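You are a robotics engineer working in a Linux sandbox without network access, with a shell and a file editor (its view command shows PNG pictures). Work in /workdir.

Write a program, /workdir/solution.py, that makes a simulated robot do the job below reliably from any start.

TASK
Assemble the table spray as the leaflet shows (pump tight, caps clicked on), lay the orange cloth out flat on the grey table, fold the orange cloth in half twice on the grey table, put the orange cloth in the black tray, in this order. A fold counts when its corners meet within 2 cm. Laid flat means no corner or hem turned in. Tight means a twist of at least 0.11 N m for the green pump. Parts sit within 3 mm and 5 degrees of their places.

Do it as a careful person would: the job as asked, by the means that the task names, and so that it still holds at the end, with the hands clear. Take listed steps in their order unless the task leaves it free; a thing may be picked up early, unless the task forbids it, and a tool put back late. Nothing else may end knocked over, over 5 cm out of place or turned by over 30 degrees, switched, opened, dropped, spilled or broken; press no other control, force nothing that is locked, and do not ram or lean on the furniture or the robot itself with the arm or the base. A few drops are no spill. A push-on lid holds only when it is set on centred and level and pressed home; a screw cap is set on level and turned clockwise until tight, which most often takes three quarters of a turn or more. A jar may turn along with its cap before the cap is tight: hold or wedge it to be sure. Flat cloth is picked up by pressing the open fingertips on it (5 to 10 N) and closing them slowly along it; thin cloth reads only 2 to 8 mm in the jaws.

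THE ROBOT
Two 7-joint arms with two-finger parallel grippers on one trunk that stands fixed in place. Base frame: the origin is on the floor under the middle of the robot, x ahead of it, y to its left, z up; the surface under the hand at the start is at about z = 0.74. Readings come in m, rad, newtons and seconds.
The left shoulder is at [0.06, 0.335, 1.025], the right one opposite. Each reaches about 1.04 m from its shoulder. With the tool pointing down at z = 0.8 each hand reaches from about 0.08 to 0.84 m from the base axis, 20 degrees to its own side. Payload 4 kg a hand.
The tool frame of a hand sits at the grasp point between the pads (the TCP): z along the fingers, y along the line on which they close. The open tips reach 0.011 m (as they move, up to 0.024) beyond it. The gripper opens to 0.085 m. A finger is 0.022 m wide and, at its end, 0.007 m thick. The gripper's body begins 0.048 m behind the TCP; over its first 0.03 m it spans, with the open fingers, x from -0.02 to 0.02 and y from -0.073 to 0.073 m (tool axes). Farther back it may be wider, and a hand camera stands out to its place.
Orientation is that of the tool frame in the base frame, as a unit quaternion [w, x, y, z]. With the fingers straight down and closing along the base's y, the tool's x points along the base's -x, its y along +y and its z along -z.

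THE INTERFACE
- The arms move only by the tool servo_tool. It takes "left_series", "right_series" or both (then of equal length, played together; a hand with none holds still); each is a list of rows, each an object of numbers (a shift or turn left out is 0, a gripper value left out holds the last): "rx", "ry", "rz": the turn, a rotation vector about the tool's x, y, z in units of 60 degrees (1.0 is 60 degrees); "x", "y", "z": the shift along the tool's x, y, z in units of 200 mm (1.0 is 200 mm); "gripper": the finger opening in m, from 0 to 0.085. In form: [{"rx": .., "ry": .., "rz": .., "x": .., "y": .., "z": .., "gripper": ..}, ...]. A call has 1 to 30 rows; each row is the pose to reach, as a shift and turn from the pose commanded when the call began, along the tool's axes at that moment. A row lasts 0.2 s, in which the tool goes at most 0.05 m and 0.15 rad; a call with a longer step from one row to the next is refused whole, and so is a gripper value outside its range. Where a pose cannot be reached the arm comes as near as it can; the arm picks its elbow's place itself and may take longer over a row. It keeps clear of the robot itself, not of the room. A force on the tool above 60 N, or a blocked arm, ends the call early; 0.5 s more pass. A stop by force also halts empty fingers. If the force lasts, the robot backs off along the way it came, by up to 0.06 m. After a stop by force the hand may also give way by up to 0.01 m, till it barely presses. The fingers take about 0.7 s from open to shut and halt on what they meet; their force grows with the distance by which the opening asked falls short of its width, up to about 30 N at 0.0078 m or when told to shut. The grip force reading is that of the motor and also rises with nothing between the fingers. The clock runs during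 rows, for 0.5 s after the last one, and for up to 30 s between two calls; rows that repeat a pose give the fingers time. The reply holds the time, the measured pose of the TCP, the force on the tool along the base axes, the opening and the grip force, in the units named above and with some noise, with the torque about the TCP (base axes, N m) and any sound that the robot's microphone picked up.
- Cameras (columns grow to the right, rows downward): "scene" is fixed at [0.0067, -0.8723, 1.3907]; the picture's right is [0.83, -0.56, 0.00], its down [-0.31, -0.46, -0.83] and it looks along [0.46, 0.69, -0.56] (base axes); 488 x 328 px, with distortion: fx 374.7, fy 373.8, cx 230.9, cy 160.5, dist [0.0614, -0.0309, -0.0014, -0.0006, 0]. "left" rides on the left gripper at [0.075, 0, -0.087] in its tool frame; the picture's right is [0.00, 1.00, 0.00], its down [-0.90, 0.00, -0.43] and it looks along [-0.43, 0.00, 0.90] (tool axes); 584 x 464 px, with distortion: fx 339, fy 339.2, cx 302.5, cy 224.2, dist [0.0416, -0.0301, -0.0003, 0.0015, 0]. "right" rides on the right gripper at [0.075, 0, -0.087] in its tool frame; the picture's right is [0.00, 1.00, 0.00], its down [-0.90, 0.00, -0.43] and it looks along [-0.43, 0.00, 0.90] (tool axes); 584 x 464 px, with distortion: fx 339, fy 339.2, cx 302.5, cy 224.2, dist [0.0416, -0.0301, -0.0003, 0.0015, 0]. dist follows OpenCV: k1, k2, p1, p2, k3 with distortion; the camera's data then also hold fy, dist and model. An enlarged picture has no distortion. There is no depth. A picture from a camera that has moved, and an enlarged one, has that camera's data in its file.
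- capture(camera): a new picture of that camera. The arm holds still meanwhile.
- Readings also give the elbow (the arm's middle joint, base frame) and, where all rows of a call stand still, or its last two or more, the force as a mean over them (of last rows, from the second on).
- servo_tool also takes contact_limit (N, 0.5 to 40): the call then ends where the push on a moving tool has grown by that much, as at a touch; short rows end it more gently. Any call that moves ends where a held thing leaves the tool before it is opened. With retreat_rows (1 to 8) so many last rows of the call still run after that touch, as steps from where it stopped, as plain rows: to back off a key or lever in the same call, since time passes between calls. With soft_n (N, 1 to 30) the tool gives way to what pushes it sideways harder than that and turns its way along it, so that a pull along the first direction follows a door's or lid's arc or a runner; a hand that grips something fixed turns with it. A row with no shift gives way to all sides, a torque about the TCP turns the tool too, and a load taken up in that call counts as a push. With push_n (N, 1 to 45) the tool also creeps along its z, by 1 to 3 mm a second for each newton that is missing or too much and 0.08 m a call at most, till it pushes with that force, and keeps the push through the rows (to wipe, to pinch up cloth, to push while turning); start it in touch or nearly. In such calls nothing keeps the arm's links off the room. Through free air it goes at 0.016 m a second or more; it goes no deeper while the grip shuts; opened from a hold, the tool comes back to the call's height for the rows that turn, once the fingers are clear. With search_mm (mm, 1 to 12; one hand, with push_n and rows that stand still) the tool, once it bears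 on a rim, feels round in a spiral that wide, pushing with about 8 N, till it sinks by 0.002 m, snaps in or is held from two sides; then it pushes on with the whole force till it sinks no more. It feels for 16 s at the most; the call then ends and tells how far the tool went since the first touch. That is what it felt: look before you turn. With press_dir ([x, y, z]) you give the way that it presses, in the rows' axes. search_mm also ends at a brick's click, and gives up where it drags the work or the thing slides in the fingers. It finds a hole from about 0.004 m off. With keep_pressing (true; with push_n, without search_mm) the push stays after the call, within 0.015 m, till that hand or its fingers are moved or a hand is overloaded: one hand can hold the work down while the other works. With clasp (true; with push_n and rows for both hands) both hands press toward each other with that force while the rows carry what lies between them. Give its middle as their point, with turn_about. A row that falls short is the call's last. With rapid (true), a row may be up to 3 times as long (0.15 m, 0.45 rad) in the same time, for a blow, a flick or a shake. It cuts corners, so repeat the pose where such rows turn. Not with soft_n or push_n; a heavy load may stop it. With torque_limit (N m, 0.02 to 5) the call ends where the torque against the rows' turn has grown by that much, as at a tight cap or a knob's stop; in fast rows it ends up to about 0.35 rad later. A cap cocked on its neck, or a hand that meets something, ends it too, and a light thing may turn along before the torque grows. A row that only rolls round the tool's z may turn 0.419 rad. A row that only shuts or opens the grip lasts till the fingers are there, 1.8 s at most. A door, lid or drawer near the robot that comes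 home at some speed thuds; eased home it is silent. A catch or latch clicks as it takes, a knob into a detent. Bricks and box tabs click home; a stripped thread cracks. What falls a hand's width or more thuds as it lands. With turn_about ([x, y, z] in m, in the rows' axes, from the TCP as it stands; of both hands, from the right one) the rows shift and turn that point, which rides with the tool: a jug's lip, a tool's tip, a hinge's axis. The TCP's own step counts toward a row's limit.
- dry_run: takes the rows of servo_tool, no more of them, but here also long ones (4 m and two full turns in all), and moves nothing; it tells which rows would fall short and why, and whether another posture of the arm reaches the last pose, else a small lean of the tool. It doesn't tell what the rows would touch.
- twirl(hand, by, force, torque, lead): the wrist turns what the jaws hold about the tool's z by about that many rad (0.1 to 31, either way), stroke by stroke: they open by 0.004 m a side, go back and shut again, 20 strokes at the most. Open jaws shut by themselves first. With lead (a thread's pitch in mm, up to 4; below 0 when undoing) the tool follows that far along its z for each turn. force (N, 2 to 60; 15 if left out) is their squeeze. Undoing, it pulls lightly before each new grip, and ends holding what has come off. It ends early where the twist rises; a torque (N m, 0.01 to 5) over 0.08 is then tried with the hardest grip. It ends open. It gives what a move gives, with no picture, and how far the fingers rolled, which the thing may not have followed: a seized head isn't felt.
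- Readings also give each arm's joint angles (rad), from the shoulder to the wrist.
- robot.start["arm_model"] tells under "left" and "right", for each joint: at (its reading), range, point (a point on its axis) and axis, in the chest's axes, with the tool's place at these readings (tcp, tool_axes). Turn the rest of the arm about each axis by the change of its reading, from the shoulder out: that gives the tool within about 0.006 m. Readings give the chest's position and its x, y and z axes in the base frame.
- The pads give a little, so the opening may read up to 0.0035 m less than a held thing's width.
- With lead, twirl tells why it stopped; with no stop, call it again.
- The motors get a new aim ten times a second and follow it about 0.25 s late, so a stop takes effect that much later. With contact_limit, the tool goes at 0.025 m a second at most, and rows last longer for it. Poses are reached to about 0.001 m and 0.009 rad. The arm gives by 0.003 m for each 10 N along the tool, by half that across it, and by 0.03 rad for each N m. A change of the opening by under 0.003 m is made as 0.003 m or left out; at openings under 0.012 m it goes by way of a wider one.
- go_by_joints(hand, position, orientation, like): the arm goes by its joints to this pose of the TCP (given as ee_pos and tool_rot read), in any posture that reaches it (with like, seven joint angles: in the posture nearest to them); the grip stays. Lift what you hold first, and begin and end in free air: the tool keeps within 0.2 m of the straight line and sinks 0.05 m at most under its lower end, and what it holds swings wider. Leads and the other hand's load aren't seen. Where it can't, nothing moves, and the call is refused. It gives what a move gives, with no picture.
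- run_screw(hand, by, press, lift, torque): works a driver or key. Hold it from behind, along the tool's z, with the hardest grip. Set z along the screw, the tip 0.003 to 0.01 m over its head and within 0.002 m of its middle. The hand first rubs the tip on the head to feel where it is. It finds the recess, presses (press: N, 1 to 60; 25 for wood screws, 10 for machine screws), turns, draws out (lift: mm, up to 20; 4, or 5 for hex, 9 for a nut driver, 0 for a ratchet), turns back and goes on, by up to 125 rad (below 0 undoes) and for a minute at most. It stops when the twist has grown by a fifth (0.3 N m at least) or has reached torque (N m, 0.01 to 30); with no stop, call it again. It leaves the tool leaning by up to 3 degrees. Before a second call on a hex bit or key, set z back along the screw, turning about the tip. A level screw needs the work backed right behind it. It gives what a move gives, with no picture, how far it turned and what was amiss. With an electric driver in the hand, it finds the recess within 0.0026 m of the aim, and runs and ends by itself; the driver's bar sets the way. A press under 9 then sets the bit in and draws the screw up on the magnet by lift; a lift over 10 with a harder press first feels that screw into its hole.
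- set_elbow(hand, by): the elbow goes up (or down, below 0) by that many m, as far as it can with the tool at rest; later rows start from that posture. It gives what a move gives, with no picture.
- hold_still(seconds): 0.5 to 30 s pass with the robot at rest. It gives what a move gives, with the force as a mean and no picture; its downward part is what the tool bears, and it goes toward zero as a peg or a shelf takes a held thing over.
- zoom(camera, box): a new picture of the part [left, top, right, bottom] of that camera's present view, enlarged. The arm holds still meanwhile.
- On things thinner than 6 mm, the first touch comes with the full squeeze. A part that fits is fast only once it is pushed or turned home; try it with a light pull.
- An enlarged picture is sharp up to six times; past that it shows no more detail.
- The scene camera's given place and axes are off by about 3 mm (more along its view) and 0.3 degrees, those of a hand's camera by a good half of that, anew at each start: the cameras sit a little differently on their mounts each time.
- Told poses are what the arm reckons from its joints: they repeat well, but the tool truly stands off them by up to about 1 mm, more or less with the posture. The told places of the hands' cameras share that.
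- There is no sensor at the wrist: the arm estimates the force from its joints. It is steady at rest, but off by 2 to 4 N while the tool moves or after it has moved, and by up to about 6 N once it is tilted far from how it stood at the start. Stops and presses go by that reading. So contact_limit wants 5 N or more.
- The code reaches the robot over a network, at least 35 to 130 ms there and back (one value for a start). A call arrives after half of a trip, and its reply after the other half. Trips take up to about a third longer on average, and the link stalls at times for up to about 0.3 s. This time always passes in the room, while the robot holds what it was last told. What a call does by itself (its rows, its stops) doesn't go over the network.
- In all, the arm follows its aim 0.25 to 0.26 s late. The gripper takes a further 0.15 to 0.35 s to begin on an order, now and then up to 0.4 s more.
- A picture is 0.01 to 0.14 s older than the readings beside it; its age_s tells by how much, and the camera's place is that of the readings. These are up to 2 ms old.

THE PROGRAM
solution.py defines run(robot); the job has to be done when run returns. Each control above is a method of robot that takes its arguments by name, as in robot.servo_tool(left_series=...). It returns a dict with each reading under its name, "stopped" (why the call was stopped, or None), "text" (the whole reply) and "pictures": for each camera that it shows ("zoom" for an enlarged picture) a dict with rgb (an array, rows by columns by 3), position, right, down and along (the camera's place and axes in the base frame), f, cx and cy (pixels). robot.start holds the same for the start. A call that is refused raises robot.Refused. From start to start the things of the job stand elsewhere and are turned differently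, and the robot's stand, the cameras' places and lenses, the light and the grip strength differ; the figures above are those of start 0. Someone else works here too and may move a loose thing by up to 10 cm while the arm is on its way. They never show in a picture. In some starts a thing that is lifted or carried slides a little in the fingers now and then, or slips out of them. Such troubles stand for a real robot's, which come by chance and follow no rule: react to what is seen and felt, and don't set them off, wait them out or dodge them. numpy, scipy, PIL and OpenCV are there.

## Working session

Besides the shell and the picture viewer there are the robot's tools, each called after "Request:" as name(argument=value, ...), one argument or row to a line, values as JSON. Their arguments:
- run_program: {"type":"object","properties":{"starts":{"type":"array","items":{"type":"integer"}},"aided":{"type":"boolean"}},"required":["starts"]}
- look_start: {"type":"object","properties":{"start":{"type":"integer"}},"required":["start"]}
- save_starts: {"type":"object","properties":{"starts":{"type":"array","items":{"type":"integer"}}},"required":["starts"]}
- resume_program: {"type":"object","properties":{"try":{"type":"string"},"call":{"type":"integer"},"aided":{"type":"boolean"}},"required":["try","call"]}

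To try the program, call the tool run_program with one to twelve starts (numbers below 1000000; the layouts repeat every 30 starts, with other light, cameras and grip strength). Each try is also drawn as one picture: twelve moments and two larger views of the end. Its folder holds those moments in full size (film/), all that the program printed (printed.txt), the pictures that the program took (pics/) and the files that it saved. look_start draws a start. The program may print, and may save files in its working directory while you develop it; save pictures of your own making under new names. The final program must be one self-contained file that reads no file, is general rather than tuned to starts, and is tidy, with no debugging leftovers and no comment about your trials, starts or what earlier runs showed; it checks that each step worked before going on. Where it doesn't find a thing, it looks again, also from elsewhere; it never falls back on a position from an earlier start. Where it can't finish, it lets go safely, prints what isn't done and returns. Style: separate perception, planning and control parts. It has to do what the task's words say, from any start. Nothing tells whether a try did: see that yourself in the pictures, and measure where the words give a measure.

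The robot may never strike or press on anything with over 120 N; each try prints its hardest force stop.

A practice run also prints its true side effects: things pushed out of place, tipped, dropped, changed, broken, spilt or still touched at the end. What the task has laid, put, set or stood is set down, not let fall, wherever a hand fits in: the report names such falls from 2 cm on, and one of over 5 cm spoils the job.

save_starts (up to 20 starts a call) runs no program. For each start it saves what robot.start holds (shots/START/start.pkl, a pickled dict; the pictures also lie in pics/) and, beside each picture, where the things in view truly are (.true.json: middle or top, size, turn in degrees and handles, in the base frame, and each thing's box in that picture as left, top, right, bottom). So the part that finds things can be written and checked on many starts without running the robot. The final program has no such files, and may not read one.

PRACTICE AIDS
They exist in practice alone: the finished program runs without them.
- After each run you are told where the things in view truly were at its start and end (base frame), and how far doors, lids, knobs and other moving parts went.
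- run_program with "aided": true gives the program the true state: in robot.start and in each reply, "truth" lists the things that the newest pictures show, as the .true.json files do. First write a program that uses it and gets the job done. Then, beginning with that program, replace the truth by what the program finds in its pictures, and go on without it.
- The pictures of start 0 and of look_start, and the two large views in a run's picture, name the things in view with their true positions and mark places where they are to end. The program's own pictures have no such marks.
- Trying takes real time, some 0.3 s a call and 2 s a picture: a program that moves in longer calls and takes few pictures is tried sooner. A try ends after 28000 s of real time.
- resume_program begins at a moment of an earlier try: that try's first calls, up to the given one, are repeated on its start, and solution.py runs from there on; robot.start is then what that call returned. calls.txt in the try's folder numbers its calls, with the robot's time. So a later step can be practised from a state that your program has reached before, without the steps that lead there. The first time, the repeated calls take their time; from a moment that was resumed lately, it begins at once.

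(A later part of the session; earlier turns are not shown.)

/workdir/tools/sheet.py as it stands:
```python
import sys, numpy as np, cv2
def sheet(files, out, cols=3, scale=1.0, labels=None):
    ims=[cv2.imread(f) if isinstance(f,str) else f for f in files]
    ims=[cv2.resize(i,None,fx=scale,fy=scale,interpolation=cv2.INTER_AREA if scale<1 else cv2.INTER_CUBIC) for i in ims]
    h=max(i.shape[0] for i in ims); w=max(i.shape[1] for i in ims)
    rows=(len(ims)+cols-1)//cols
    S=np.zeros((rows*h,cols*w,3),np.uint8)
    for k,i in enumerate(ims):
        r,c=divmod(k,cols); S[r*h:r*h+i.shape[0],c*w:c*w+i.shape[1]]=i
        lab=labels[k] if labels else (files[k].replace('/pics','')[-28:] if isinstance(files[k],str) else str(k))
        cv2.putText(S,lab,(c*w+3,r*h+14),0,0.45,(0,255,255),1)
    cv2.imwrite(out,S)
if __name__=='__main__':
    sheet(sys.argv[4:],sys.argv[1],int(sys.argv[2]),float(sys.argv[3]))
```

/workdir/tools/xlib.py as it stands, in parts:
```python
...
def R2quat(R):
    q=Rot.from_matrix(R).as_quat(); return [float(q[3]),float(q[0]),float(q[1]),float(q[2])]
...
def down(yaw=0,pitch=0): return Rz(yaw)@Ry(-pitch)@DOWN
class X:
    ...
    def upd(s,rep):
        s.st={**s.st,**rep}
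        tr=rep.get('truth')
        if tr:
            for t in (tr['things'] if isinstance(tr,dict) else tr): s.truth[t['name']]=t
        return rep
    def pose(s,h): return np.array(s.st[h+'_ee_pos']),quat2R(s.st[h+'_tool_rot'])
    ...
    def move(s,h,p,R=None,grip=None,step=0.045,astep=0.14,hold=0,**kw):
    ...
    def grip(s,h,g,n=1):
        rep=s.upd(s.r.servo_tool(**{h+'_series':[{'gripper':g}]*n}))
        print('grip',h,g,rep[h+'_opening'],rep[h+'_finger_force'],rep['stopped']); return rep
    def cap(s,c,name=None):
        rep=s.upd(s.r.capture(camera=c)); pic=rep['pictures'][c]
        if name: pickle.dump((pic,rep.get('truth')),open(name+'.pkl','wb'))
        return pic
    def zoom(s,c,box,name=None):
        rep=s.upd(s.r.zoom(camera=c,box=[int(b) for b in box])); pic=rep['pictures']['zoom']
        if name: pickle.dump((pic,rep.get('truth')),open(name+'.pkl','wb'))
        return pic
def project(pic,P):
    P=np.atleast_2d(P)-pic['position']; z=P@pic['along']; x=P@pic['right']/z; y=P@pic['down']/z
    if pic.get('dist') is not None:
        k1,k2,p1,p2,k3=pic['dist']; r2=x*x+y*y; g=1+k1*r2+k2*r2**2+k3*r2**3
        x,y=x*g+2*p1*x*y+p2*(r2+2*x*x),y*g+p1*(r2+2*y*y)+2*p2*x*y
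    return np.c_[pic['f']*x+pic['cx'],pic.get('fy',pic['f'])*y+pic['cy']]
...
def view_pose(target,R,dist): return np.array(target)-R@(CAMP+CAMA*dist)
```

View /workdir/v/a.png

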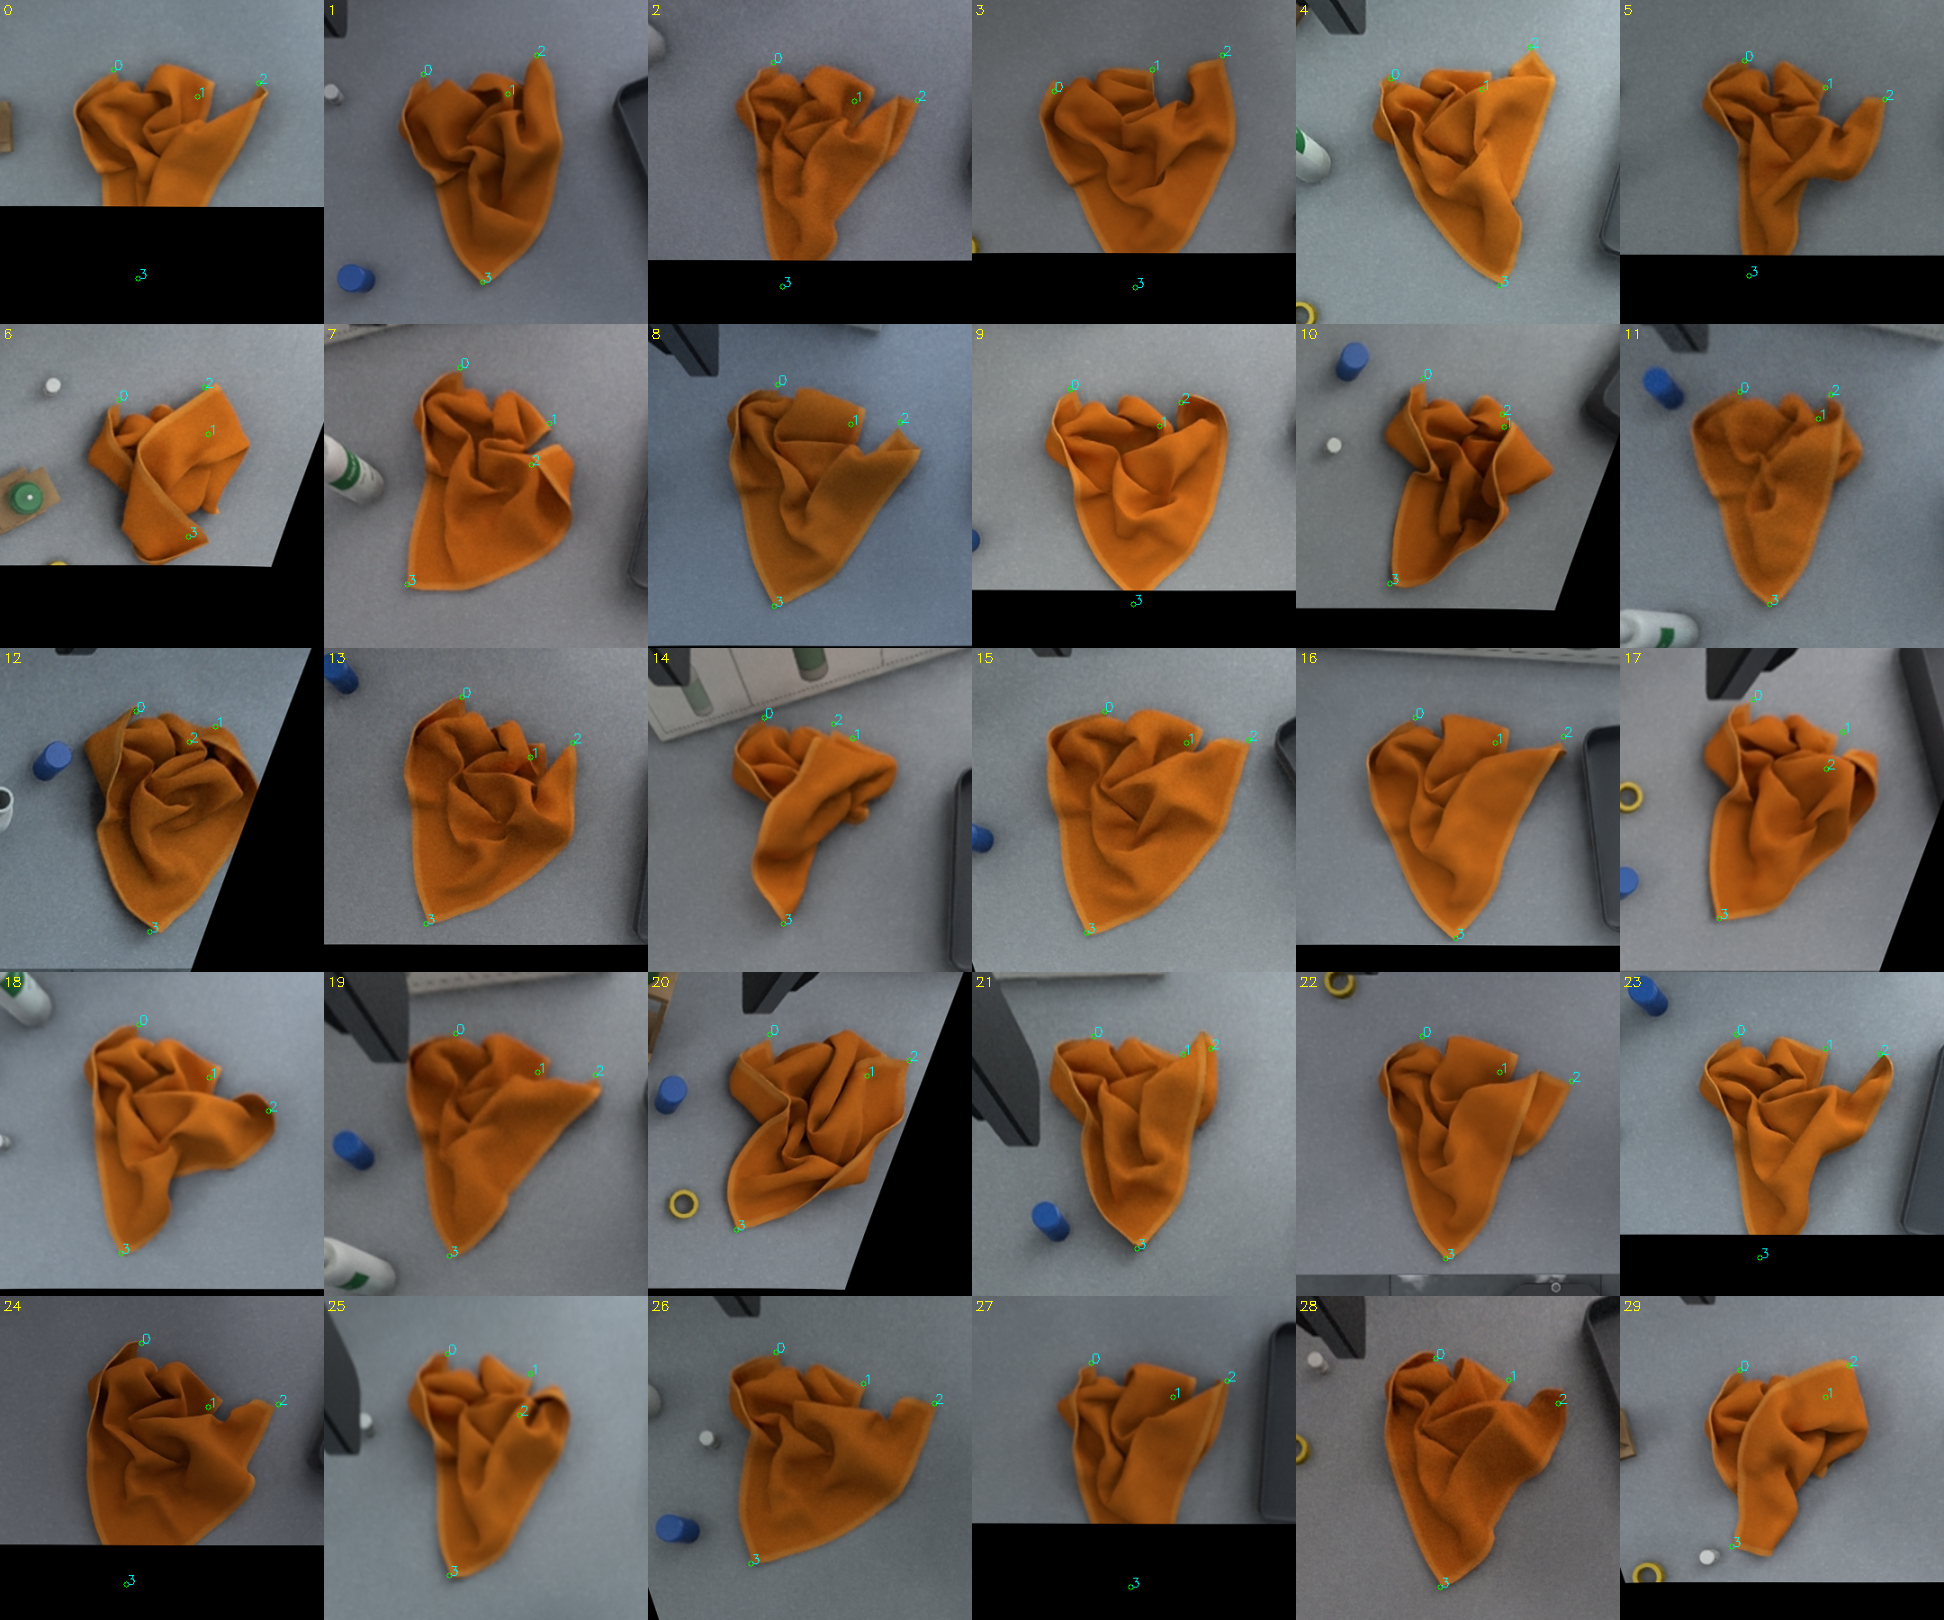

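```bash
cd /workdir; cat >> tools/xlib.py <<'E'
TZ=0.74
def tip(w): return 0.0111-0.0433+np.sqrt(0.05715**2-(w/2-0.0052)**2)
def cl(x,rep=None):
    t=x.truth['orange cloth']; print('   cloth',t['own_corners'],t['lies_open'],t['top_z']); return np.array(t['own_corners'])
def pinch(x,h,xy,yaw,w=0.035,f=7,n=6):
    R=down(yaw)
    x.move(h,[xy[0],xy[1],TZ+0.09],R,grip=w)
    x.move(h,[xy[0],xy[1],TZ+tip(w)+0.008],R,step=0.025)
    x.move(h,[xy[0],xy[1],TZ+tip(w)-0.006],R,step=0.004,contact_limit=5)
    rep=x.upd(x.r.servo_tool(**{h+'_series':[{'gripper':w}]*3+[{'gripper':float(w*(1-k/n))} for k in range(1,n+1)]+[{'gripper':0}]*3},push_n=f))
    print('pinch',rep[h+'_ee_pos'],rep[h+'_wrist_force'],rep[h+'_opening'],rep[h+'_finger_force'],rep['stopped'],rep['time_s'])
    return rep
def look(x,h,c,dist=0.3,yaw=0,pitch=0,w=0):
    R=down(yaw,pitch); x.move(h,view_pose(c,R,dist),R); pic=x.cap(h)
    if w:
        uv=project(pic,c)[0]; x.zoom(h,[uv[0]-w,uv[1]-w,uv[0]+w,uv[1]+w])
    return pic
E
cat > tools/e1.py <<'E'
def run(robot):
    x=X(robot); C=cl(x); c=np.array(x.truth['orange cloth']['centre'])
    t0=time.time()
    look(x,'right',c-[0.02,0,0],0.33,0,-15,130)
    u=(c-C[3])[:2]; u/=np.linalg.norm(u)
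    pinch(x,'right',C[3][:2]+0.02*u,0)
    p=x.pose('right')[0]
    x.move('right',p+[0,0,0.04],step=0.02); x.cap('right'); cl(x)
    x.move('right',[c[0],c[1],1.0],step=0.03); cl(x)
    x.move('right',[c[0],c[1],1.23],step=0.03,hold=5); x.cap('scene'); cl(x)
    look(x,'left',np.array([c[0],c[1],1.0]),0.5,-90,35); cl(x)
    print(time.time()-t0)
    x.move('left',[0.4,0.4,1.15],down())
    x.move('right',[c[0]+0.12,c[1],1.23],step=0.03)
    x.move('right',[c[0]+0.12,c[1],1.15],step=0.03)
    x.move('right',[c[0]-0.22,c[1],0.78],step=0.03); cl(x)
    x.grip('right',0.04)
    x.move('right',[c[0]-0.22,c[1],0.9])
    look(x,'right',c*[1,1,0]+[0,0,TZ],0.45,0,-15); cl(x)
    print(time.time()-t0)
E
cat tools/xlib.py tools/e1.py > solution.py
```

```text
(no output)
```

Request:
run_program(
  starts=[1,8],
  aided=true,
)

```text
start 1: the program ran to its end; ended at 40 s after 22 calls; force stops 0; side effects: none; picture: runs/004_start1/film.png
truly, at the start (base frame, m): white mister bottle middle [0.492, 0.312, 0.803], turned 27.0 degrees; yellow neck ring middle [0.496, 0.222, 0.744], turned -32.0 degrees; green pump middle [0.676, 0.231, 0.809], turned -87.0 degrees; spray button middle [0.618, 0.135, 0.748], turned 144.0 degrees; blue cover middle [0.412, 0.104, 0.756], turned 83.0 degrees; orange cloth middle [0.561, -0.037, 0.756], its own corners [[0.639, 0.032, 0.751], [0.617, -0.061, 0.741], [0.66, -0.093, 0.758], [0.408, -0.033, 0.754]], 33% lying open; grey table top [0.63, -0.01, 0.74], turned -90.0 degrees; cloth tray top [0.555, -0.313, 0.744], turned -68.0 degrees; pump stand middle [0.676, 0.231, 0.786], turned -87.0 degrees; black tray middle [0.555, -0.313, 0.755], turned -68.0 degrees; leaflet middle [0.854, 0.16, 0.873], turned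 -88.0 degrees
truly, at the end (base frame, m): white mister bottle middle [0.492, 0.312, 0.803], turned 27.0 degrees; yellow neck ring middle [0.496, 0.222, 0.744], turned -32.0 degrees; green pump middle [0.676, 0.231, 0.809], turned -87.0 degrees; spray button middle [0.618, 0.135, 0.748], turned 144.0 degrees; blue cover middle [0.412, 0.104, 0.756], turned 83.0 degrees; orange cloth middle [0.558, -0.038, 0.756], its own corners [[0.638, 0.031, 0.752], [0.617, -0.061, 0.741], [0.649, -0.112, 0.741], [0.396, -0.028, 0.743]], 36% lying open; grey table top [0.63, -0.01, 0.74], turned -90.0 degrees; cloth tray top [0.555, -0.313, 0.744], turned -68.0 degrees; pump stand middle [0.676, 0.231, 0.786], turned -87.0 degrees; black tray middle [0.555, -0.313, 0.755], turned -68.0 degrees
 1.3] open 0.0851 stop None t 1.4
move right -> [ 0.428  -0.0335  0.83  ] err [ 0.4 -0.8 -0.4] ang 0.4 F [0.0, 3.0, 3.2] open 0.0347 stop None t 3.0
move right -> [ 0.428  -0.0335  0.7716] err [ 0.7  0.3 -1.5] ang 0.4 F [0.4, 2.5, 1.0] open 0.0347 stop None t 4.2
move right -> [ 0.428  -0.0335  0.7576] err [0.6 0.9 6.8] ang 0.2 F [0.5, 1.7, 0.8] open 0.0347 stop stopped in row 4 (right hand): the force on the tool changed by as much as was asked; the commanded pose now lies on the row's line, as far along as the tool got t 5.6
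pinch [0.429, -0.0334, 0.7648] [0.2, 1.6, 7.7] 0.0 17.4 None 19.0
move right -> [ 0.429  -0.0334  0.8048] err [-0.4 -0.5 -3.5] ang 0.2 F [-0.6, 4.6, -1.9] open 0.0 stop None t 20.1
   cloth [[0.638, 0.031, 0.752], [0.617, -0.061, 0.741], [0.649, -0.112, 0.741], [0.396, -0.028, 0.743]] 0.36 0.787
move right -> [ 0.561 -0.037  1.   ] err [ 0.4  0.3 -1.2] ang 0.4 F [-0.4, 2.4, 0.9] open 0.0 stop None t 22.4
   cloth [[0.638, 0.031, 0.752], [0.617, -0.061, 0.741], [0.649, -0.112, 0.741], [0.396, -0.028, 0.743]] 0.36 0.787
move right -> [ 0.561 -0.037  1.23 ] err [  0.4   0.6 -76. ] ang 0.3 F [-1.8, 0.6, -1.7] open 0.0 stop None t 24.8
   cloth [[0.638, 0.031, 0.752], [0.617, -0.061, 0.741], [0.649, -0.112, 0.741], [0.396, -0.028, 0.743]] 0.36 0.787
move left -> [0.561  0.2872 1.2174] err [-31.  -14.6 -57.4] ang 37.5 F [1.5, -3.2, 0.0] open 0.0851 stop None t 27.7
   cloth [[0.638, 0.031, 0.752], [0.617, -0.061, 0.741], [0.649, -0.112, 0.741], [0.396, -0.028, 0.743]] 0.36 0.787
78.15124082565308
move left -> [0.4  0.4  1.15] err [-0.5 -0.1 -1. ] ang 0.4 F [0.1, -1.0, 0.8] open 0.0851 stop None t 30.0
move right -> [ 0.681 -0.037  1.23 ] err [-119.     0.2  -75.2] ang 0.0 F [-0.6, 0.3, -1.4] open 0.0 stop None t 30.7
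move right -> [ 0.681 -0.037  1.15 ] err [-114.3   -0.5    3.1] ang 0.4 F [-1.1, 1.5, 0.0] open 0.0 stop None t 31.5
move right -> [ 0.341 -0.037  0.78 ] err [ 1.4 -1.  -1.3] ang 0.3 F [0.8, 3.9, 1.7] open 0.0 stop None t 35.2
   cloth [[0.638, 0.031, 0.752], [0.617, -0.061, 0.741], [0.649, -0.112, 0.741], [0.396, -0.028, 0.743]] 0.36 0.787
grip right 0.04 0.04 0.1 None
move right -> [ 0.341 -0.037  0.9  ] err [-0.   0.5 -0.1] ang 0.2 F [-1.4, 2.5, -0.1] open 0.04 stop None t 37.7
move right -> [ 0.5283 -0.037   1.0789] err [-0.3 -0.7 -0. ] ang 0.5 F [-2.9, 2.1, -0.3] open 0.04 stop None t 39.8
   cloth [[0.638, 0.031, 0.752], [0.617, -0.061, 0.741], [0.649, -0.112, 0.741], [0.396, -0.028, 0.743]] 0.36 0.787
94.34202694892883

start 8: the program ran to its end; ended at 31 s after 22 calls; force stops 0; side effects: none; picture: runs/004_start8/film.png
truly, at the start (base frame, m): white mister bottle middle [0.552, 0.056, 0.803], turned -22.0 degrees; yellow neck ring middle [0.624, 0.118, 0.744], turned -15.0 degrees; green pump middle [0.659, 0.189, 0.809], turned -98.0 degrees; spray button middle [0.486, 0.246, 0.748], turned -52.0 degrees; blue cover middle [0.487, 0.067, 0.756], turned -76.0 degrees; orange cloth middle [0.57, -0.155, 0.755], its own corners [[0.662, -0.119, 0.745], [0.618, -0.2, 0.741], [0.62, -0.255, 0.744], [0.417, -0.115, 0.746]], 37% lying open; grey table top [0.68, -0.11, 0.74], turned -90.0 degrees; cloth tray top [0.613, -0.478, 0.744], turned -104.0 degrees; pump stand middle [0.659, 0.189, 0.786], turned -98.0 degrees; black tray middle [0.613, -0.478, 0.755], turned -104.0 degrees
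truly, at the end (base frame, m): white mister bottle middle [0.552, 0.056, 0.803], turned -22.0 degrees; yellow neck ring middle [0.624, 0.118, 0.744], turned -15.0 degrees; green pump middle [0.659, 0.189, 0.809], turned -98.0 degrees; spray button middle [0.486, 0.246, 0.748], turned -52.0 degrees; blue cover middle [0.487, 0.067, 0.756], turned -76.0 degrees; orange cloth middle [0.483, -0.148, 0.753], its own corners [[0.49, -0.107, 0.744], [0.622, -0.147, 0.744], [0.463, -0.205, 0.741], [0.317, -0.133, 0.755]], 31% lying open; grey table top [0.68, -0.11, 0.74], turned -90.0 degrees; cloth tray top [0.613, -0.478, 0.744], turned -104.0 degrees; leaflet middle [0.868, -0.051, 0.873], turned -103.0 degrees
stop None t 1.2
move right -> [ 0.4363 -0.1201  0.83  ] err [ 0.3 -0.1 -0.8] ang 0.2 F [0.2, 0.8, 0.3] open 0.0349 stop None t 3.3
move right -> [ 0.4363 -0.1201  0.7716] err [-0.  -0.4 -0.3] ang 0.1 F [0.7, 0.5, 0.5] open 0.0349 stop None t 4.5
move right -> [ 0.4363 -0.1201  0.7576] err [1.  0.3 8. ] ang 0.2 F [0.3, -0.5, 0.5] open 0.0349 stop stopped in row 4 (right hand): the force on the tool changed by as much as was asked; the commanded pose now lies on the row's line, as far along as the tool got t 5.8
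pinch [0.4383, -0.1199, 0.7664] [1.6, 1.1, 5.9] 0.0015 34.9 None 9.8
move right -> [ 0.4383 -0.1199  0.8064] err [-0.7 -0.3 -3.1] ang 0.4 F [-0.1, -1.1, -1.4] open 0.0015 stop None t 10.9
   cloth [[0.659, -0.121, 0.751], [0.618, -0.2, 0.741], [0.609, -0.272, 0.745], [0.416, -0.121, 0.783]] 0.4 0.79
move right -> [ 0.57  -0.155  1.   ] err [-1.8  0.8  0.4] ang 0.1 F [1.1, -0.7, -1.5] open 0.0015 stop None t 13.1
   cloth [[0.658, -0.123, 0.741], [0.618, -0.2, 0.741], [0.595, -0.288, 0.746], [0.547, -0.155, 0.98]] 0.2 0.98
move right -> [ 0.57  -0.155  1.23 ] err [ -1.6   0.8 -34.4] ang 0.7 F [-0.4, 0.9, 0.5] open 0.0015 stop None t 16.3
   cloth [[0.566, -0.127, 0.899], [0.588, -0.155, 0.759], [0.543, -0.218, 0.89], [0.547, -0.155, 1.176]] 0.13 1.176
move left -> [0.57   0.1692 1.2174] err [-23.1  13.9 -53.2] ang 31.0 F [-1.9, -0.4, -0.7] open 0.0853 stop None t 19.0
   cloth [[0.554, -0.121, 0.9], [0.594, -0.144, 0.759], [0.547, -0.22, 0.89], [0.547, -0.155, 1.176]] 0.13 1.176
68.36118793487549
move left -> [0.4  0.4  1.15] err [0.7 1.  0.7] ang 0.3 F [-0.9, -0.7, -0.2] open 0.0853 stop None t 21.4
move right -> [ 0.69  -0.155  1.23 ] err [-118.2    0.4  -34.6] ang 0.5 F [-1.3, 0.5, -0.3] open 0.0015 stop None t 22.2
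move right -> [ 0.69  -0.155  1.15 ] err [-103.6   -0.6   38.5] ang 0.6 F [0.6, 1.1, -0.1] open 0.0015 stop None t 22.9
move right -> [ 0.35  -0.155  0.78 ] err [-1.2 -0.5  0.4] ang 0.1 F [0.0, 0.7, 0.3] open 0.0015 stop None t 26.8
   cloth [[0.49, -0.107, 0.744], [0.622, -0.147, 0.744], [0.463, -0.205, 0.741], [0.329, -0.156, 0.76]] 0.3 0.781
grip right 0.04 0.0405 0.1 None
move right -> [ 0.35  -0.155  0.9  ] err [-0.5  0.   0.3] ang 0.2 F [0.9, 0.5, -1.0] open 0.0405 stop None t 29.4
move right -> [ 0.5373 -0.155   1.0789] err [ 1.   0.4 -1.2] ang 0.3 F [-0.2, 0.9, -0.2] open 0.0405 stop None t 31.3
   cloth [[0.49, -0.107, 0.744], [0.622, -0.147, 0.744], [0.463, -0.205, 0.741], [0.317, -0.133, 0.755]] 0.31 0.781
110.89288353919983
```

```bash
cd /workdir; ls runs; cat runs/*start1/printed.txt
```

```text
003_start0
004_start1
004_start8
   cloth [[0.639, 0.032, 0.751], [0.617, -0.061, 0.741], [0.66, -0.093, 0.758], [0.408, -0.033, 0.754]] 0.33 0.79
move right -> [ 0.5303 -0.037   0.977 ] err [-0.2  0.5  0.7] ang 0.3 F [-1.7, 3.0, 1.3] open 0.0851 stop None t 1.4
move right -> [ 0.428  -0.0335  0.83  ] err [ 0.4 -0.8 -0.4] ang 0.4 F [0.0, 3.0, 3.2] open 0.0347 stop None t 3.0
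move right -> [ 0.428  -0.0335  0.7716] err [ 0.7  0.3 -1.5] ang 0.4 F [0.4, 2.5, 1.0] open 0.0347 stop None t 4.2
move right -> [ 0.428  -0.0335  0.7576] err [0.6 0.9 6.8] ang 0.2 F [0.5, 1.7, 0.8] open 0.0347 stop stopped in row 4 (right hand): the force on the tool changed by as much as was asked; the commanded pose now lies on the row's line, as far along as the tool got t 5.6
pinch [0.429, -0.0334, 0.7648] [0.2, 1.6, 7.7] 0.0 17.4 None 19.0
move right -> [ 0.429  -0.0334  0.8048] err [-0.4 -0.5 -3.5] ang 0.2 F [-0.6, 4.6, -1.9] open 0.0 stop None t 20.1
   cloth [[0.638, 0.031, 0.752], [0.617, -0.061, 0.741], [0.649, -0.112, 0.741], [0.396, -0.028, 0.743]] 0.36 0.787
move right -> [ 0.561 -0.037  1.   ] err [ 0.4  0.3 -1.2] ang 0.4 F [-0.4, 2.4, 0.9] open 0.0 stop None t 22.4
   cloth [[0.638, 0.031, 0.752], [0.617, -0.061, 0.741], [0.649, -0.112, 0.741], [0.396, -0.028, 0.743]] 0.36 0.787
move right -> [ 0.561 -0.037  1.23 ] err [  0.4   0.6 -76. ] ang 0.3 F [-1.8, 0.6, -1.7] open 0.0 stop None t 24.8
   cloth [[0.638, 0.031, 0.752], [0.617, -0.061, 0.741], [0.649, -0.112, 0.741], [0.396, -0.028, 0.743]] 0.36 0.787
move left -> [0.561  0.2872 1.2174] err [-31.  -14.6 -57.4] ang 37.5 F [1.5, -3.2, 0.0] open 0.0851 stop None t 27.7
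   cloth [[0.638, 0.031, 0.752], [0.617, -0.061, 0.741], [0.649, -0.112, 0.741], [0.396, -0.028, 0.743]] 0.36 0.787
78.15124082565308
move left -> [0.4  0.4  1.15] err [-0.5 -0.1 -1. ] ang 0.4 F [0.1, -1.0, 0.8] open 0.0851 stop None t 30.0
move right -> [ 0.681 -0.037  1.23 ] err [-119.     0.2  -75.2] ang 0.0 F [-0.6, 0.3, -1.4] open 0.0 stop None t 30.7
move right -> [ 0.681 -0.037  1.15 ] err [-114.3   -0.5    3.1] ang 0.4 F [-1.1, 1.5, 0.0] open 0.0 stop None t 31.5
move right -> [ 0.341 -0.037  0.78 ] err [ 1.4 -1.  -1.3] ang 0.3 F [0.8, 3.9, 1.7] open 0.0 stop None t 35.2
   cloth [[0.638, 0.031, 0.752], [0.617, -0.061, 0.741], [0.649, -0.112, 0.741], [0.396, -0.028, 0.743]] 0.36 0.787
grip right 0.04 0.04 0.1 None
move right -> [ 0.341 -0.037  0.9  ] err [-0.   0.5 -0.1] ang 0.2 F [-1.4, 2.5, -0.1] open 0.04 stop None t 37.7
move right -> [ 0.5283 -0.037   1.0789] err [-0.3 -0.7 -0. ] ang 0.5 F [-2.9, 2.1, -0.3] open 0.04 stop None t 39.8
   cloth [[0.638, 0.031, 0.752], [0.617, -0.061, 0.741], [0.649, -0.112, 0.741], [0.396, -0.028, 0.743]] 0.36 0.787
94.34202694892883
```

```bash
cd /workdir; ls runs/004_start8/pics/*.png; python3 tools/sheet.py v/a.png 4 0.8 $(ls runs/004_start8/pics/0[0-9][1-9]*.png runs/004_start8/pics/0[1-9]0*.png 2>/dev/null | sort) $(ls runs/004_start1/pics/00[1-9]*.png)
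```

```text
runs/004_start8/pics/000_left.png
runs/004_start8/pics/000_right.png
runs/004_start8/pics/000_scene.png
runs/004_start8/pics/002_right.png
runs/004_start8/pics/003_zoom.png
runs/004_start8/pics/011_right.png
runs/004_start8/pics/015_scene.png
runs/004_start8/pics/017_left.png
runs/004_start8/pics/027_right.png
```

View /workdir/v/a.png

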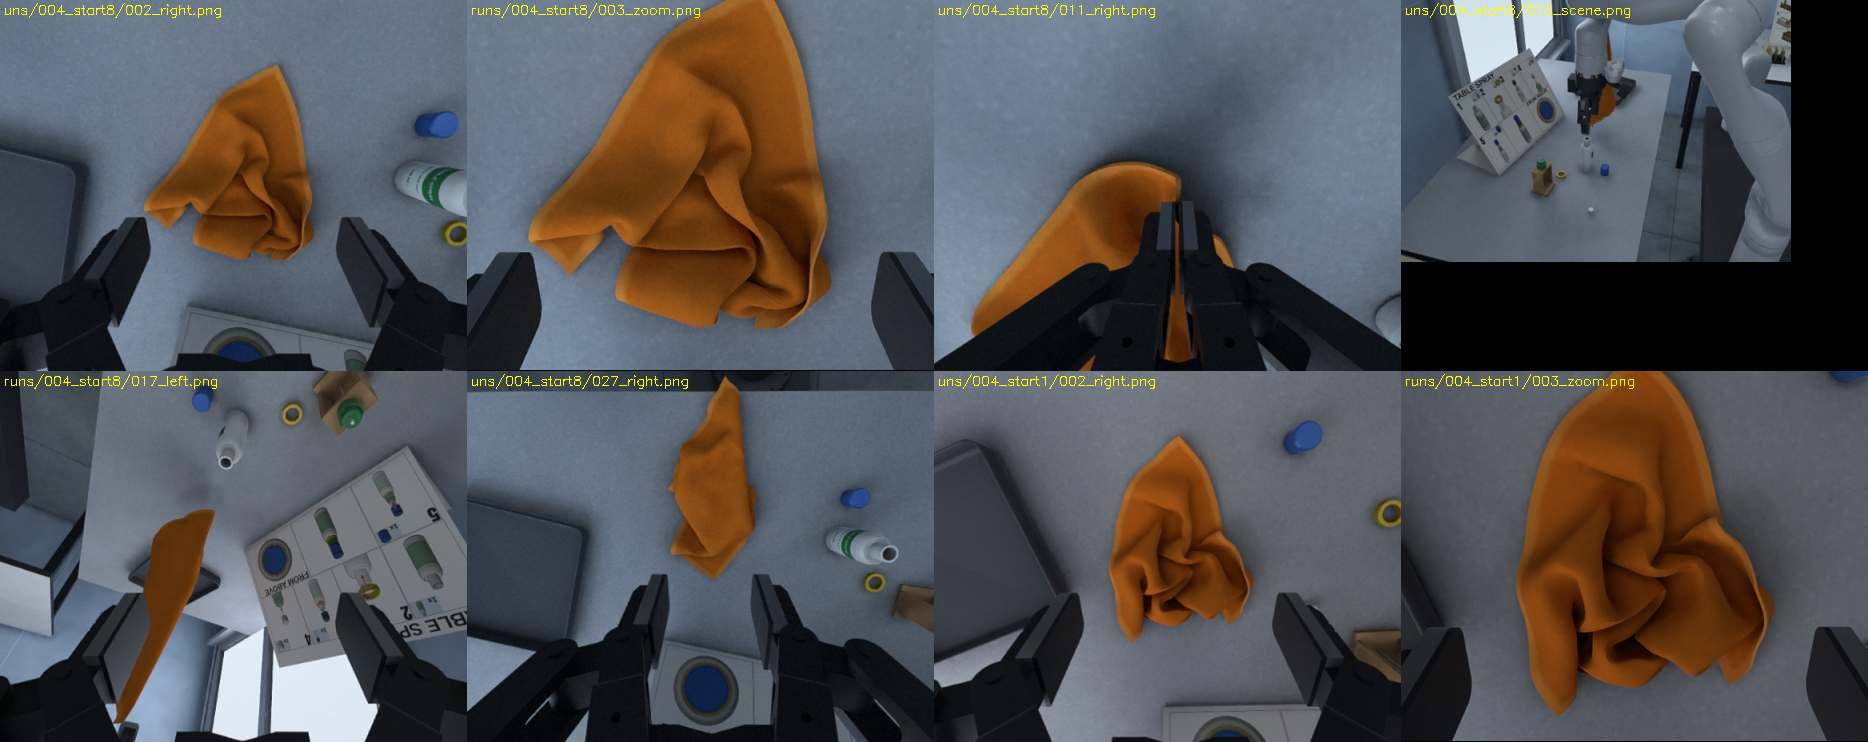

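View /workdir/runs/004_start8/film.png

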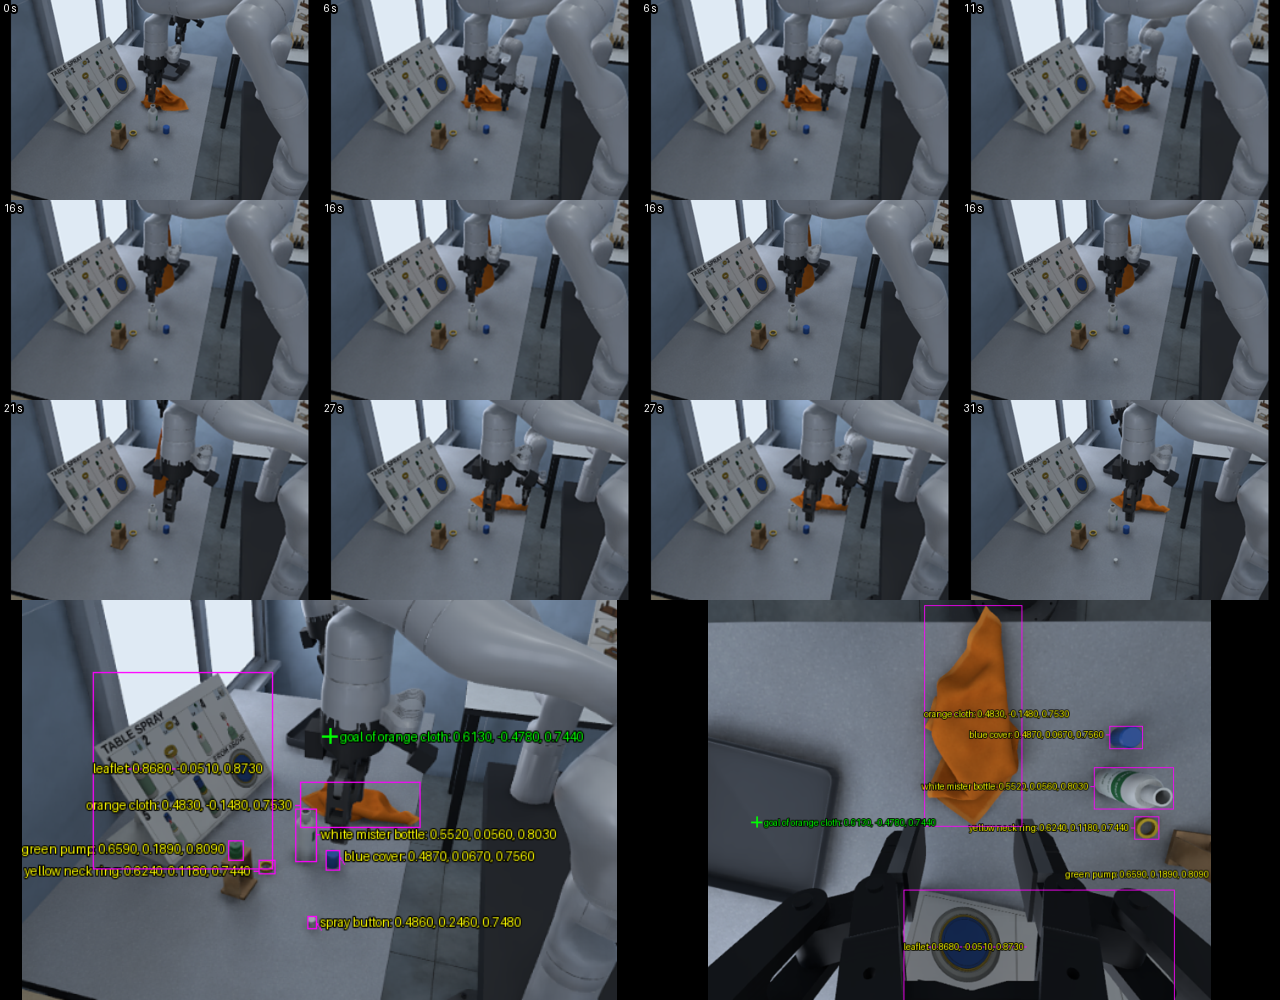

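```bash
cd /workdir; cat >> tools/xlib.py <<'E'
_LOG=open('log.txt','w')
_print=print
def print(*a): _print(*a,file=_LOG,flush=True)
def side(az,tilt,cam_up=True):
    """tool z at azimuth az, tilted down by tilt; closing axis level"""
    z=np.array([np.cos(np.radians(az))*np.cos(np.radians(tilt)),np.sin(np.radians(az))*np.cos(np.radians(tilt)),-np.sin(np.radians(tilt))])
    y=np.cross([0,0,1.],z); y/=np.linalg.norm(y)
    if cam_up: y=-y
    return np.c_[np.cross(y,z),y,z]
def joints(x,h,p,R,like=None):
    kw={} if like is None else dict(like=list(like))
    try: rep=x.upd(x.r.go_by_joints(hand=h,position=[float(v) for v in p],orientation=R2quat(R),**kw)); print('joints',h,rep[h+'_ee_pos'],rep[h+'_joint angles'],rep[h+'_elbow'],rep['stopped'],rep['time_s']); return True
    except x.r.Refused as e: print('refused',e); return False
def exact(x,h,p,R,n=3):
    for k in range(n):
        x.move(h,p,R,hold=1)
        q,Q=x.pose(h)
        if np.linalg.norm(q-p)<0.0003: break
def note(rep):
    keep=[l for l in rep['text'].split('\n') if not any(k in l for k in('joint','elbow','chest','truth','tool_rot'))]
    print('   |',' | '.join(keep))
E
cat > tools/e1.py <<'E'
def shape(x):
    p=np.array([0.45,-0.2,0.9])
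    x.move('right',p,down()); 
    joints(x,'left',[0.45,0.15,0.95],side(-90,0,True))
    x.cap('left','side_open')
    x.move('right',p,down(90)); x.cap('left','front_open')
    x.grip('right',0.0); x.cap('left','front_shut')
    x.grip('right',0.04); x.cap('left','front_40')
    for k in range(4):
        q=p+np.random.uniform(-0.05,0.05,3); exact(x,'right',q,down(np.random.uniform(0,40)),4)
    rep=x.r.dry_run(right_series=[{'z':-3.0}]); print(rep)
def assemble(x):
    T=x.truth; B=np.array(T['white mister bottle']['centre'])
    P={n:np.array(T[n]['centre']) for n in ('yellow neck ring','green pump','spray button','blue cover')}
    Rr=side(75,35,False); g=np.array([B[0],B[1],0.805])
    x.move('left',[0.35,0.45,1.05],down())
    joints(x,'right',g-Rr[:,2]*0.07+[0,0,0.10],Rr)
    x.move('right',g-Rr[:,2]*0.07,Rr,grip=0.085); exact(x,'right',g,Rr); x.grip('right',0.03); x.cap('right'); x.cap('scene')
    print(T['white mister bottle'])
    R=down(0)
    def pick(n,z,w):
        p=P[n]; x.move('left',[p[0],p[1],0.98],R,grip=w); x.move('left',[p[0],p[1],z+0.04],R); exact(x,'left',[p[0],p[1],z],R); x.grip('left',0); x.move('left',[p[0],p[1],1.0 if n=='green pump' else 0.96],R); x.cap('left'); print(T[n])
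        B=np.array(T['white mister bottle']['centre']); x.move('left',[B[0],B[1],1.0 if n=='green pump' else 0.96],R); return B
    def state(n):
        x.cap('left'); print(T[n],T['white mister bottle'])
    n='yellow neck ring'; B=pick(n,TZ+0.0255,0.05)
    exact(x,'left',[B[0],B[1],0.867+0.0255+0.005],R); state(n)
    note(x.move('left',[B[0],B[1],0.84+0.02],R,step=0.003,contact_limit=5)); state(n)
    x.grip('left',0.045); x.move('left',[B[0],B[1],0.96]); state(n)
    n='green pump'; B=pick(n,0.832+0.0265,0.05)
    exact(x,'left',[B[0],B[1],0.867+0.0265+0.006],R); state(n)
    note(x.move('left',[B[0],B[1],0.867],R,step=0.003,contact_limit=5)); state(n)
    for k in range(2):
        rep=x.upd(x.r.twirl(hand='left',by=9,force=30,torque=0.2,lead=3)); note(rep); print(rep['left_joint angles']); state(n)
    x.move('left',[B[0],B[1],0.96],grip=0.045); x.move('left',[B[0],B[1],0.96],R); state(n); top=T[n]['foot_top_z'][1]
    n='spray button'; B=pick(n,TZ+0.029,0.035)
    exact(x,'left',[B[0],B[1],top+0.029+0.004],R); state(n)
    note(x.move('left',[B[0],B[1],top+0.01],R,step=0.002,contact_limit=5)); state(n)
    note(x.upd(x.r.servo_tool(left_series=[{}]*8,push_n=15))); state(n)
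    x.grip('left',0.035); x.move('left',[B[0],B[1],0.98]); state(n)
    n='blue cover'; B=pick(n,TZ+0.033,0.05)
    exact(x,'left',[B[0],B[1],top+0.033+0.012],R); state(n)
    note(x.move('left',[B[0],B[1],top+0.005],R,step=0.002,contact_limit=5)); state(n)
    note(x.upd(x.r.servo_tool(left_series=[{}]*8,push_n=20))); state(n)
    x.grip('left',0.05); x.move('left',[B[0],B[1],1.0]); state(n); x.cap('right')
    x.grip('right',0.085); x.move('right',g-Rr[:,2]*0.09,Rr); x.cap('right')
def run(robot):
    x=X(robot)
    if abs(robot.start['left_ee_pos'][0]-0.4357)<1e-3: shape(x)
    else: assemble(x)
E
cat tools/xlib.py tools/e1.py > solution.py
```

```text
(no output)
```

Request:
run_program(
  starts=[0,7],
  aided=true,
)

```text
start 0: the program ran to its end; ended at 23 s after 19 calls; force stops 0; side effects: none; picture: runs/005_start0/film.png
truly, at the start (base frame, m): white mister bottle middle [0.606, 0.162, 0.803], turned 129.0 degrees; yellow neck ring middle [0.31, 0.251, 0.744], turned -175.0 degrees; green pump middle [0.382, 0.122, 0.809], turned -86.0 degrees; spray button middle [0.574, 0.002, 0.748], turned -99.0 degrees; blue cover middle [0.37, 0.218, 0.756], turned -163.0 degrees; orange cloth middle [0.363, -0.079, 0.756], its own corners [[0.446, -0.025, 0.745], [0.416, -0.119, 0.743], [0.431, -0.186, 0.744], [0.214, -0.052, 0.76]], 33% lying open; grey table top [0.53, -0.11, 0.74], turned -90.0 degrees; cloth tray top [0.375, -0.45, 0.744], turned -102.0 degrees; pump stand middle [0.382, 0.122, 0.786], turned -86.0 degrees; leaflet middle [0.764, -0.021, 0.873], turned -92.0 degrees
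truly, at the end (base frame, m): yellow neck ring middle [0.31, 0.251, 0.744], turned -175.0 degrees; green pump middle [0.382, 0.122, 0.809], turned -86.0 degrees; spray button middle [0.574, 0.002, 0.748], turned -99.0 degrees; orange cloth middle [0.363, -0.079, 0.756], its own corners [[0.446, -0.025, 0.745], [0.416, -0.119, 0.743], [0.431, -0.186, 0.744], [0.214, -0.052, 0.76]], 33% lying open; grey table top [0.53, -0.11, 0.74], turned -90.0 degrees; cloth tray top [0.375, -0.45, 0.744], turned -102.0 degrees; pump stand middle [0.382, 0.122, 0.786], turned -86.0 degrees; black tray middle [0.375, -0.45, 0.755], turned -102.0 degrees; leaflet middle [0.764, -0.021, 0.873], turned -92.0 degrees

start 7: the program ran to its end; ended at 179 s after 93 calls; force stops 0; side effects: none; picture: runs/005_start7/film.png
truly, at the start (base frame, m): white mister bottle middle [0.444, 0.197, 0.803], turned 16.0 degrees; yellow neck ring middle [0.486, 0.47, 0.744], turned 68.0 degrees; green pump middle [0.585, 0.415, 0.809], turned -91.0 degrees; spray button middle [0.543, 0.313, 0.748], turned 119.0 degrees; blue cover middle [0.345, 0.45, 0.756], turned -150.0 degrees; orange cloth middle [0.458, 0.057, 0.755], its own corners [[0.57, 0.086, 0.75], [0.507, -0.013, 0.741], [0.461, 0.006, 0.784], [0.329, 0.145, 0.752]], 38% lying open; grey table top [0.58, 0.09, 0.74], turned -90.0 degrees; cloth tray top [0.413, -0.227, 0.744], turned -103.0 degrees; pump stand middle [0.585, 0.415, 0.786], turned -91.0 degrees; black tray middle [0.413, -0.227, 0.755], turned -103.0 degrees
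truly, at the end (base frame, m): white mister bottle middle [0.445, 0.197, 0.803], turned 16.0 degrees; yellow neck ring middle [0.444, 0.197, 0.847], turned 75.0 degrees; green pump middle [0.445, 0.197, 0.829], turned -92.0 degrees; blue cover middle [0.445, 0.197, 0.888], turned -150.0 degrees; orange cloth middle [0.458, 0.057, 0.755], its own corners [[0.57, 0.086, 0.75], [0.507, -0.013, 0.741], [0.461, 0.006, 0.784], [0.329, 0.145, 0.752]], 38% lying open; grey table top [0.58, 0.09, 0.74], turned -90.0 degrees; cloth tray top [0.413, -0.227, 0.744], turned -103.0 degrees; leaflet middle [0.731, 0.135, 0.873], turned -75.0 degrees; pump stand middle [0.585, 0.415, 0.786], turned -91.0 degrees; black tray middle [0.413, -0.227, 0.755], turned -103.0 degrees
```

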